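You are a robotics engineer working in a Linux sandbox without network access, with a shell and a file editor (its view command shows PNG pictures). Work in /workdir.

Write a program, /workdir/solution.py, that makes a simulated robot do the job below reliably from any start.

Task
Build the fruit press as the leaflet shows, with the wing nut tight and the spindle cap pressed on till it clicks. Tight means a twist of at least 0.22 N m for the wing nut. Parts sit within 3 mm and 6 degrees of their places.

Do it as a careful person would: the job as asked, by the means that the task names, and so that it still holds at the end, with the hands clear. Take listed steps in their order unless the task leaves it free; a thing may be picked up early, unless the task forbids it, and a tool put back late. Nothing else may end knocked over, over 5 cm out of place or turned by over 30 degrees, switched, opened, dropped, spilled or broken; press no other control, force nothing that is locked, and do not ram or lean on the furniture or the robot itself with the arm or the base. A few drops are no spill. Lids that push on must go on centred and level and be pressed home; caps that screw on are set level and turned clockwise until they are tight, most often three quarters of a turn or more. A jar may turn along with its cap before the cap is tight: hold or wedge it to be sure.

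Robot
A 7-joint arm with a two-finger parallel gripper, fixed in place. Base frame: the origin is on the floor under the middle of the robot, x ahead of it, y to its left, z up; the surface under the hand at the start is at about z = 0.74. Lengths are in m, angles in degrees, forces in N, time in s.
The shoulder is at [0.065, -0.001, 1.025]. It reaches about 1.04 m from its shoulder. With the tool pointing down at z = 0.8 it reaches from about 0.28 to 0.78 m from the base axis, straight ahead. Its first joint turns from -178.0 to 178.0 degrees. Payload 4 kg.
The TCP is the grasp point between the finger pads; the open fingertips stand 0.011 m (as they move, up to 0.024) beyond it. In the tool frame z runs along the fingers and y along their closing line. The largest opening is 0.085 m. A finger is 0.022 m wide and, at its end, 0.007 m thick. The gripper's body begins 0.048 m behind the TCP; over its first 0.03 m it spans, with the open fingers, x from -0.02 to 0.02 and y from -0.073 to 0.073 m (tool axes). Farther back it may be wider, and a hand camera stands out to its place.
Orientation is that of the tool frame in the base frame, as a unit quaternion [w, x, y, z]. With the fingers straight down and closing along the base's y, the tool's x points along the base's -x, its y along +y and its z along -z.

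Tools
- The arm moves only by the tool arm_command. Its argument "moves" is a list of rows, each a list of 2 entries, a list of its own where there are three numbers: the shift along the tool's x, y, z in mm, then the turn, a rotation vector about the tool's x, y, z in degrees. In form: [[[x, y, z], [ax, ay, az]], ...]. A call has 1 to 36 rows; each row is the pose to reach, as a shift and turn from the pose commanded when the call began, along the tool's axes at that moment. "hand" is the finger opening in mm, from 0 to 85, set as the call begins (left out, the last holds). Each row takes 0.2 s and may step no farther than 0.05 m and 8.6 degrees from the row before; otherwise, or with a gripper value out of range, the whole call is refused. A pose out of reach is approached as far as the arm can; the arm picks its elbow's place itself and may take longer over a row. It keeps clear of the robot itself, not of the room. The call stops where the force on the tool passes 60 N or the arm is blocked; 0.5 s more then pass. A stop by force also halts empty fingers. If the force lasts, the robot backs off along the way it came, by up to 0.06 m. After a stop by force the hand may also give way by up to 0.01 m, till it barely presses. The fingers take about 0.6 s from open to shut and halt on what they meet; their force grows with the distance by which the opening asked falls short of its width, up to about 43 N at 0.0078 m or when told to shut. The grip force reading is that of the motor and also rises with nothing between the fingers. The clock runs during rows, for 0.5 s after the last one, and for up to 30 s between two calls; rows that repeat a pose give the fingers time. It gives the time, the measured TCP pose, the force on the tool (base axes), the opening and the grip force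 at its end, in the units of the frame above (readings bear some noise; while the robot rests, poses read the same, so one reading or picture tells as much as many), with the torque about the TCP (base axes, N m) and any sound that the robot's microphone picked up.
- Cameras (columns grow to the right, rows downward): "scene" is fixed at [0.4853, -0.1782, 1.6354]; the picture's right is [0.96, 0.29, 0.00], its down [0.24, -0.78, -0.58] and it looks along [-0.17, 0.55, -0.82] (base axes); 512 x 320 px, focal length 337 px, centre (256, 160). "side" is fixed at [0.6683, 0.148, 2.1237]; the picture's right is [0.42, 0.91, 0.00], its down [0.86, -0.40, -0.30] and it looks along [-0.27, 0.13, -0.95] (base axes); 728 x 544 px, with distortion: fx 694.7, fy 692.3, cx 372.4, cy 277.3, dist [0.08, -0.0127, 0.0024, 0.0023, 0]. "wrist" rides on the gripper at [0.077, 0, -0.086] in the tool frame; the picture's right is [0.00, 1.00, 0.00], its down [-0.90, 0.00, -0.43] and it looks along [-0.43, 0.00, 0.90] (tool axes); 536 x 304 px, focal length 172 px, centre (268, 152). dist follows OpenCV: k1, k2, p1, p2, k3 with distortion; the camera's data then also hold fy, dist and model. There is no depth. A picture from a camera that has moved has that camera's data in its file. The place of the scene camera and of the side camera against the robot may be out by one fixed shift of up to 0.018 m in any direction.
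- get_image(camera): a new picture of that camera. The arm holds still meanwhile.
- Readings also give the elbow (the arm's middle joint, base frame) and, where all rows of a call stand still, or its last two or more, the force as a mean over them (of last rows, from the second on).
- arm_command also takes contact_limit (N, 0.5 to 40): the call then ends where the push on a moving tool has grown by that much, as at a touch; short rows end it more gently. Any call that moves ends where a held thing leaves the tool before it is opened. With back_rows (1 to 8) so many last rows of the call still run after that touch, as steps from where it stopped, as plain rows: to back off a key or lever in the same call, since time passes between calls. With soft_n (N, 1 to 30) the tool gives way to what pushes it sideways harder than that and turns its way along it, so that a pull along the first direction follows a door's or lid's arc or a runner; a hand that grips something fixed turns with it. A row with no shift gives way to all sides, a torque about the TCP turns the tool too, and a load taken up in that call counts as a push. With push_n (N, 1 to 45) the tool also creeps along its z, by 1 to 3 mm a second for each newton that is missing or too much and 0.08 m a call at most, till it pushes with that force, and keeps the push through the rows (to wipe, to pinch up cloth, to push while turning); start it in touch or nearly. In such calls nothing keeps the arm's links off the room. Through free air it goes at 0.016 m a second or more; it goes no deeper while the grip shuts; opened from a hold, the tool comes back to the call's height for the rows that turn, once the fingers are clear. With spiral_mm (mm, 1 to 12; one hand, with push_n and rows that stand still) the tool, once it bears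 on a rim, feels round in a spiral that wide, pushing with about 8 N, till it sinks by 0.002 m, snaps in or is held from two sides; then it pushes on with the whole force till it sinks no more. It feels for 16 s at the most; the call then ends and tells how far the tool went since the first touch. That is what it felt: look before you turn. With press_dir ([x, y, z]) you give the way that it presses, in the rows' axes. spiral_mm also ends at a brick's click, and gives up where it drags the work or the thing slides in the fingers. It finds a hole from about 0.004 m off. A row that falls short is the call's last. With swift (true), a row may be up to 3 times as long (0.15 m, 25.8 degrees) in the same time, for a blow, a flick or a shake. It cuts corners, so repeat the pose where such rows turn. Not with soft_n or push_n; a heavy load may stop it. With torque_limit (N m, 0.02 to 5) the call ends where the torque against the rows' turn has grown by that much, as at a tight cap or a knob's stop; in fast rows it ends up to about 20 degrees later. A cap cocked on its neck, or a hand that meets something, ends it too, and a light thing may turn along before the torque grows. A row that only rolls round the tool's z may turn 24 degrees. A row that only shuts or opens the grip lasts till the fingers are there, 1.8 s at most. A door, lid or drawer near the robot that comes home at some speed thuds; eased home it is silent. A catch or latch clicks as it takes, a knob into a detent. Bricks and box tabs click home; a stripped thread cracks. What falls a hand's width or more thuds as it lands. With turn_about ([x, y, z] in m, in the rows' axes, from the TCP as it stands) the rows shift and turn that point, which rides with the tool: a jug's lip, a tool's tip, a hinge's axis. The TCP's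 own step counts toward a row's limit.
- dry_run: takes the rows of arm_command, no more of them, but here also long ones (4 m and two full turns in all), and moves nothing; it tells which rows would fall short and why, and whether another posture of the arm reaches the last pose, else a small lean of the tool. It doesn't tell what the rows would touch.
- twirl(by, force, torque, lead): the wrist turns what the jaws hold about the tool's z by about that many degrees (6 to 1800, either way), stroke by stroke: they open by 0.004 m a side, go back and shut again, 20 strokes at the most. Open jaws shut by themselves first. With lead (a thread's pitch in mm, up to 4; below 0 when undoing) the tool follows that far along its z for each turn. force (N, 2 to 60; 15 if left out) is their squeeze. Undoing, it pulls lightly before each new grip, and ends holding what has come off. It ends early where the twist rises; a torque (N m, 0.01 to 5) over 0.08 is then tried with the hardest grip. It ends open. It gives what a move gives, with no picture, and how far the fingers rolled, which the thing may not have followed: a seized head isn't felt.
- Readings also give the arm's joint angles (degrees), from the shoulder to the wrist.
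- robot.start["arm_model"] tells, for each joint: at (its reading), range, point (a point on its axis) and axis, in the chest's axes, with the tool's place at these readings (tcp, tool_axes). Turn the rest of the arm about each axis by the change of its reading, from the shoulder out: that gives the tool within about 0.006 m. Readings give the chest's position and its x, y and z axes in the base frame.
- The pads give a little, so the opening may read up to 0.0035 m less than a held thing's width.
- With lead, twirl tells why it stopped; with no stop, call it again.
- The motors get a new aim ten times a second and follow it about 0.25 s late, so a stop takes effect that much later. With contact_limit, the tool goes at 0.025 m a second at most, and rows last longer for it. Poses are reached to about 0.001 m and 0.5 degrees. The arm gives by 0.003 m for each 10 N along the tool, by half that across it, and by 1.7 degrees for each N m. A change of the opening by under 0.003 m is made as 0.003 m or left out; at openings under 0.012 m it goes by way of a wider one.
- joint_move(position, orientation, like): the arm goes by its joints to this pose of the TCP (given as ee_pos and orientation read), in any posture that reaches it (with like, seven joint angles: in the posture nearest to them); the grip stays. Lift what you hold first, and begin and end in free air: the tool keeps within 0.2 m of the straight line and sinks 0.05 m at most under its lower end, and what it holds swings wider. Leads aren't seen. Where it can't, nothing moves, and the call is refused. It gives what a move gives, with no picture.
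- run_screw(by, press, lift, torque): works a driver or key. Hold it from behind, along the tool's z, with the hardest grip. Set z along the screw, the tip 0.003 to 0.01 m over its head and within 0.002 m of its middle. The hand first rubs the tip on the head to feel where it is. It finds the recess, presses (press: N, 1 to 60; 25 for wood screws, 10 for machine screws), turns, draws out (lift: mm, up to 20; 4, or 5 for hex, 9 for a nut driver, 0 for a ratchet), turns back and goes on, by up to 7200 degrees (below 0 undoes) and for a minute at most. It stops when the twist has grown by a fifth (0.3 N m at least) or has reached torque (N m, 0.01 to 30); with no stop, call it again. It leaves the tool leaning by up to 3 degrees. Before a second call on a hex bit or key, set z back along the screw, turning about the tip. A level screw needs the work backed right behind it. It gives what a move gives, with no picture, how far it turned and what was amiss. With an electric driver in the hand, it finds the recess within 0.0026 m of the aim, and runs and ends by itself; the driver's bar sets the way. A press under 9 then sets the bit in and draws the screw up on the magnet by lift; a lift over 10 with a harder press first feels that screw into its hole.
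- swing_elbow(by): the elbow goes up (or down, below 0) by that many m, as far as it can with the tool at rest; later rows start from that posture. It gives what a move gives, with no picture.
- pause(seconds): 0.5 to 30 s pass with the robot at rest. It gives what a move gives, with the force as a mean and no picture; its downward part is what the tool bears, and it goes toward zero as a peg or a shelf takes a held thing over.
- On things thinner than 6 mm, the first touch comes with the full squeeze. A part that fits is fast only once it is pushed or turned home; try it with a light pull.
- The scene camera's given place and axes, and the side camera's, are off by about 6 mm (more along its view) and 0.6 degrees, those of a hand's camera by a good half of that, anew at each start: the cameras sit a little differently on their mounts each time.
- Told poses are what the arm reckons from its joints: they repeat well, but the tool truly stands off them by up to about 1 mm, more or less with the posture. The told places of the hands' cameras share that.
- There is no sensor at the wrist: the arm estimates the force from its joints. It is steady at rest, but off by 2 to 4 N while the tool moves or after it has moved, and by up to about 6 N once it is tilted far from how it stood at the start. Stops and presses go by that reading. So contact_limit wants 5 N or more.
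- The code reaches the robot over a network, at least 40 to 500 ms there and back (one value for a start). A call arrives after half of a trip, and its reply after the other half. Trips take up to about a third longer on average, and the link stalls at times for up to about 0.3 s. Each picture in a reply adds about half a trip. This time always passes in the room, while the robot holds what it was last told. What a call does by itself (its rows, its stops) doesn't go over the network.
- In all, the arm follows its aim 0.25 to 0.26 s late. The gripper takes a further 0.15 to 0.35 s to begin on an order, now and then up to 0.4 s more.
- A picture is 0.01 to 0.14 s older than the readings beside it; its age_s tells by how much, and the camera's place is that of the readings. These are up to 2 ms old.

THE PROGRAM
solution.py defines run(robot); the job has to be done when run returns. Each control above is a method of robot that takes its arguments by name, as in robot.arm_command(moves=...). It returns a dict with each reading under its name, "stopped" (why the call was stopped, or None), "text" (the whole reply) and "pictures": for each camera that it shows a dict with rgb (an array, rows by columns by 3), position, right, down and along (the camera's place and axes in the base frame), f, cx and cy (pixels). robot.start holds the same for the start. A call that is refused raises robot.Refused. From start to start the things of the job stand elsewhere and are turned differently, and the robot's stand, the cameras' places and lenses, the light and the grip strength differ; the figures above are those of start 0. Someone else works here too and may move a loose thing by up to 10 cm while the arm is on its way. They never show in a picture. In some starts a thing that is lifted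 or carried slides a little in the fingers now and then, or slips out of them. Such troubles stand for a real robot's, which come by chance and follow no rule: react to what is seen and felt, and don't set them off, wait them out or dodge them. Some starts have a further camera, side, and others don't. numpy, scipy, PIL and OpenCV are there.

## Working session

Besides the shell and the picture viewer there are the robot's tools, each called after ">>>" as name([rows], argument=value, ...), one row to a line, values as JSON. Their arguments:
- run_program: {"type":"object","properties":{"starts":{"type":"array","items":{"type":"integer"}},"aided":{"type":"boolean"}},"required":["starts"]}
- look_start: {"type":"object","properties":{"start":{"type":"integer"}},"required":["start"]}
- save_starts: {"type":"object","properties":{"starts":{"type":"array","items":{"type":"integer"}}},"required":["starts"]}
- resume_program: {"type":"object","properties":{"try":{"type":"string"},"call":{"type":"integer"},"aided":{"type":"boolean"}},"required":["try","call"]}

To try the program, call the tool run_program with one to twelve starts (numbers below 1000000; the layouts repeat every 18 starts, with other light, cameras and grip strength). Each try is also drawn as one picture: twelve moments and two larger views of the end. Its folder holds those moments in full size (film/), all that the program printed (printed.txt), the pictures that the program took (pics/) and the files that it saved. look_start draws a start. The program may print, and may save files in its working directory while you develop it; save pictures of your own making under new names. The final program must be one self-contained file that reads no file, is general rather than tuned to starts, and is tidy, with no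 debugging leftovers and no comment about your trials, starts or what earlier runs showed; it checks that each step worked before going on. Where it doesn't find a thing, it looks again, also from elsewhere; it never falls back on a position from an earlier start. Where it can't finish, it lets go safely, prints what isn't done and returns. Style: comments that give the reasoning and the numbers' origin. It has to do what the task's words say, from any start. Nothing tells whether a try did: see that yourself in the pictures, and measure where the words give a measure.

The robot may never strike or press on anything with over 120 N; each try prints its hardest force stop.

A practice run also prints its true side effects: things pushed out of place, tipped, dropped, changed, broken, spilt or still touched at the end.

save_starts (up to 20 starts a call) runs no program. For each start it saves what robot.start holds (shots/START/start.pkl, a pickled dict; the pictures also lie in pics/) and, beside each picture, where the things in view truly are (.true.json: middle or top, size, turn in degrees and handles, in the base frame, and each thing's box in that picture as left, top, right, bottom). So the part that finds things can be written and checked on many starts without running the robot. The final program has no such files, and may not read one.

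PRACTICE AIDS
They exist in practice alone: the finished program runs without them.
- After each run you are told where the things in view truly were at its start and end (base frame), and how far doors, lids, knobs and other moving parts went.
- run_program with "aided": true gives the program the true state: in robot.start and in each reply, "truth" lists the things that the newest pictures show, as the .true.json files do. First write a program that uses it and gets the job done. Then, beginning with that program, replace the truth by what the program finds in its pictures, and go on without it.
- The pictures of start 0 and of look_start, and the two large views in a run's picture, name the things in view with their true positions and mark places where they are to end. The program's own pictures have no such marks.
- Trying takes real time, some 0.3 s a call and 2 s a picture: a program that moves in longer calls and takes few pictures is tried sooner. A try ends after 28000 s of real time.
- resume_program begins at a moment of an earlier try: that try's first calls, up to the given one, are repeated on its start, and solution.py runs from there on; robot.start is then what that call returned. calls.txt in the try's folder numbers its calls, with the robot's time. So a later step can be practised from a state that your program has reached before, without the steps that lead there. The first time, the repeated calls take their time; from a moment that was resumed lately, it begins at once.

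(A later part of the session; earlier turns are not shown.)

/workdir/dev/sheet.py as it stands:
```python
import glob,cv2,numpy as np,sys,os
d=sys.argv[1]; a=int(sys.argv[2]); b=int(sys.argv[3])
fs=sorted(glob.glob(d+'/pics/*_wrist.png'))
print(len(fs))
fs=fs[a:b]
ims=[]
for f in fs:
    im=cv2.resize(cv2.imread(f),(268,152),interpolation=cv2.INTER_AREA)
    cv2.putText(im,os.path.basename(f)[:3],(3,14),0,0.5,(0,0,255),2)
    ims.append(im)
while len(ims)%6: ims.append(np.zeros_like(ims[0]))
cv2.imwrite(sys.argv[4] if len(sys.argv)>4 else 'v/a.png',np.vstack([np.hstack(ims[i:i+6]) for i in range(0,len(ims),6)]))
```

View /workdir/v/a.png

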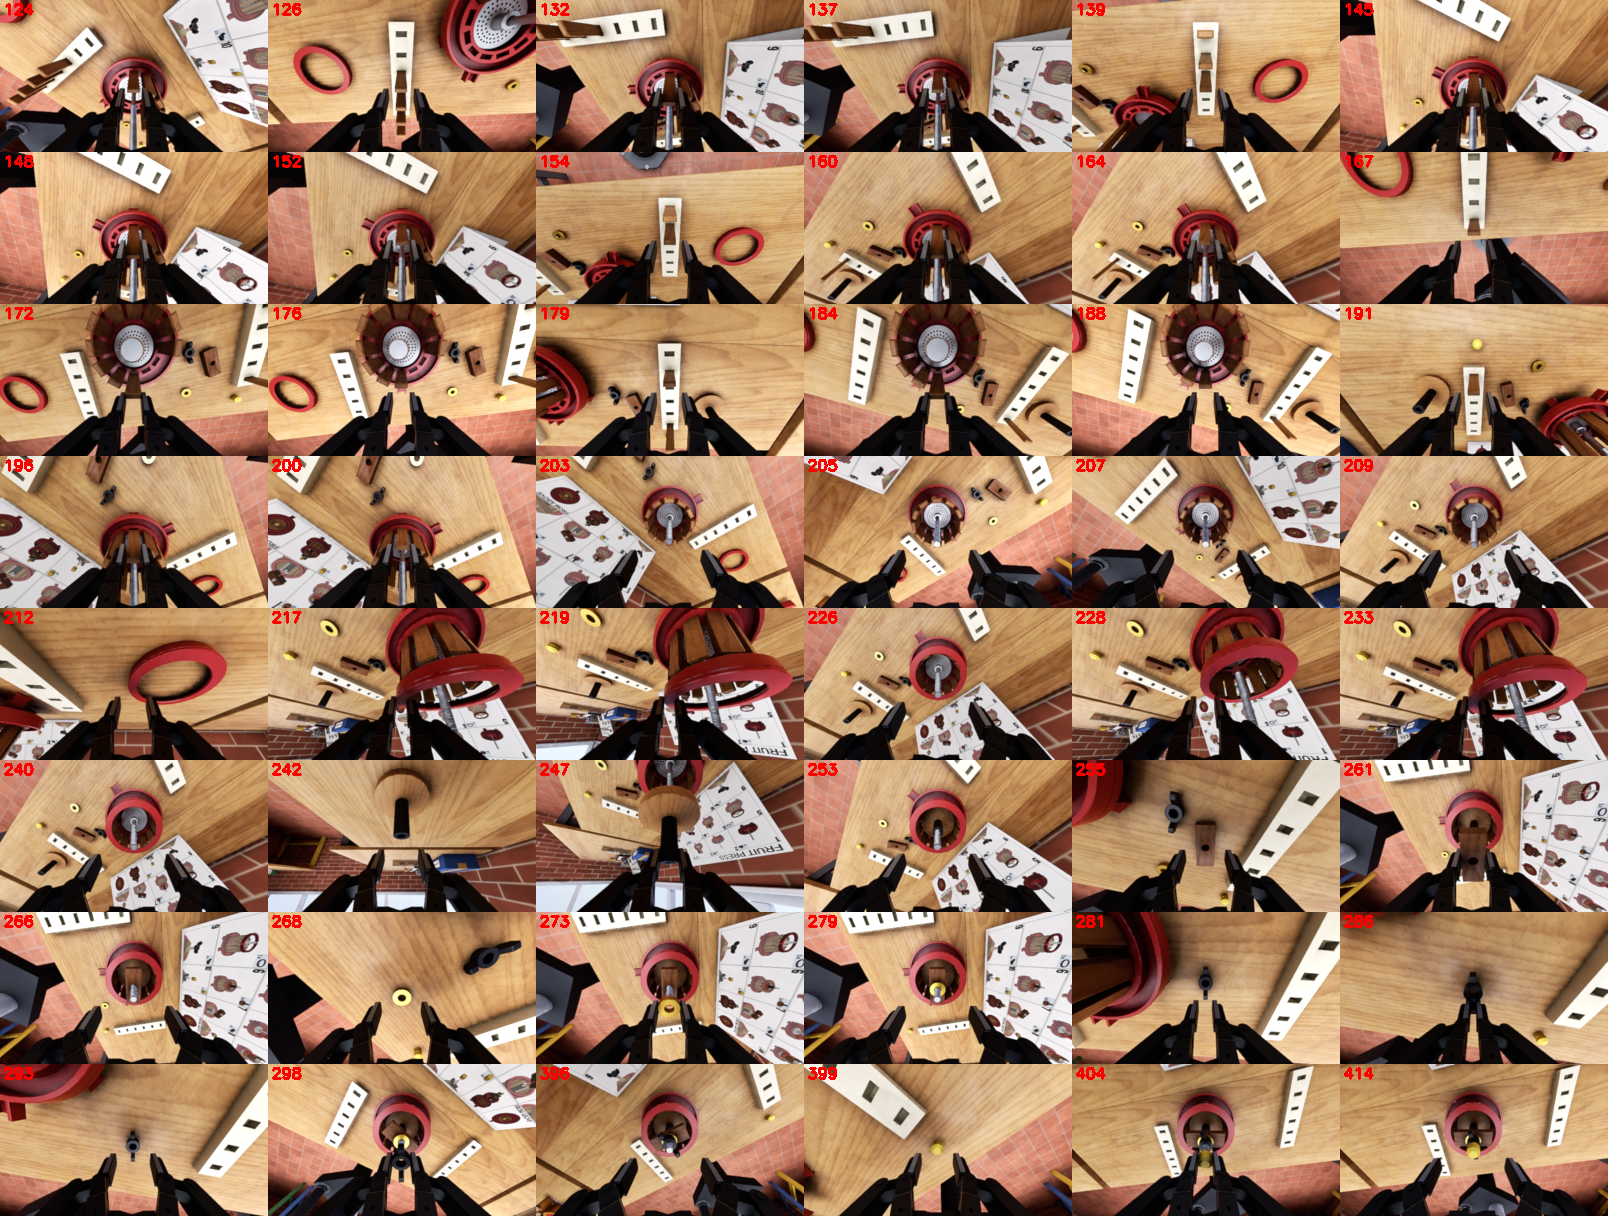

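```bash
cd /workdir; sed -i 's/(268,152)/(201,114)/; s/%6/%8/; s/i+6/i+8/; s/len(ims),6/len(ims),8/' dev/sheet.py; python3 dev/sheet.py runs/063_start9020 0 1000 v/a.png; python3 dev/sheet.py runs/063_start9014 0 1000 v/b.png; python3 dev/sheet.py runs/063_start9016 0 1000 v/c.png
```

```text
89
85
81
```

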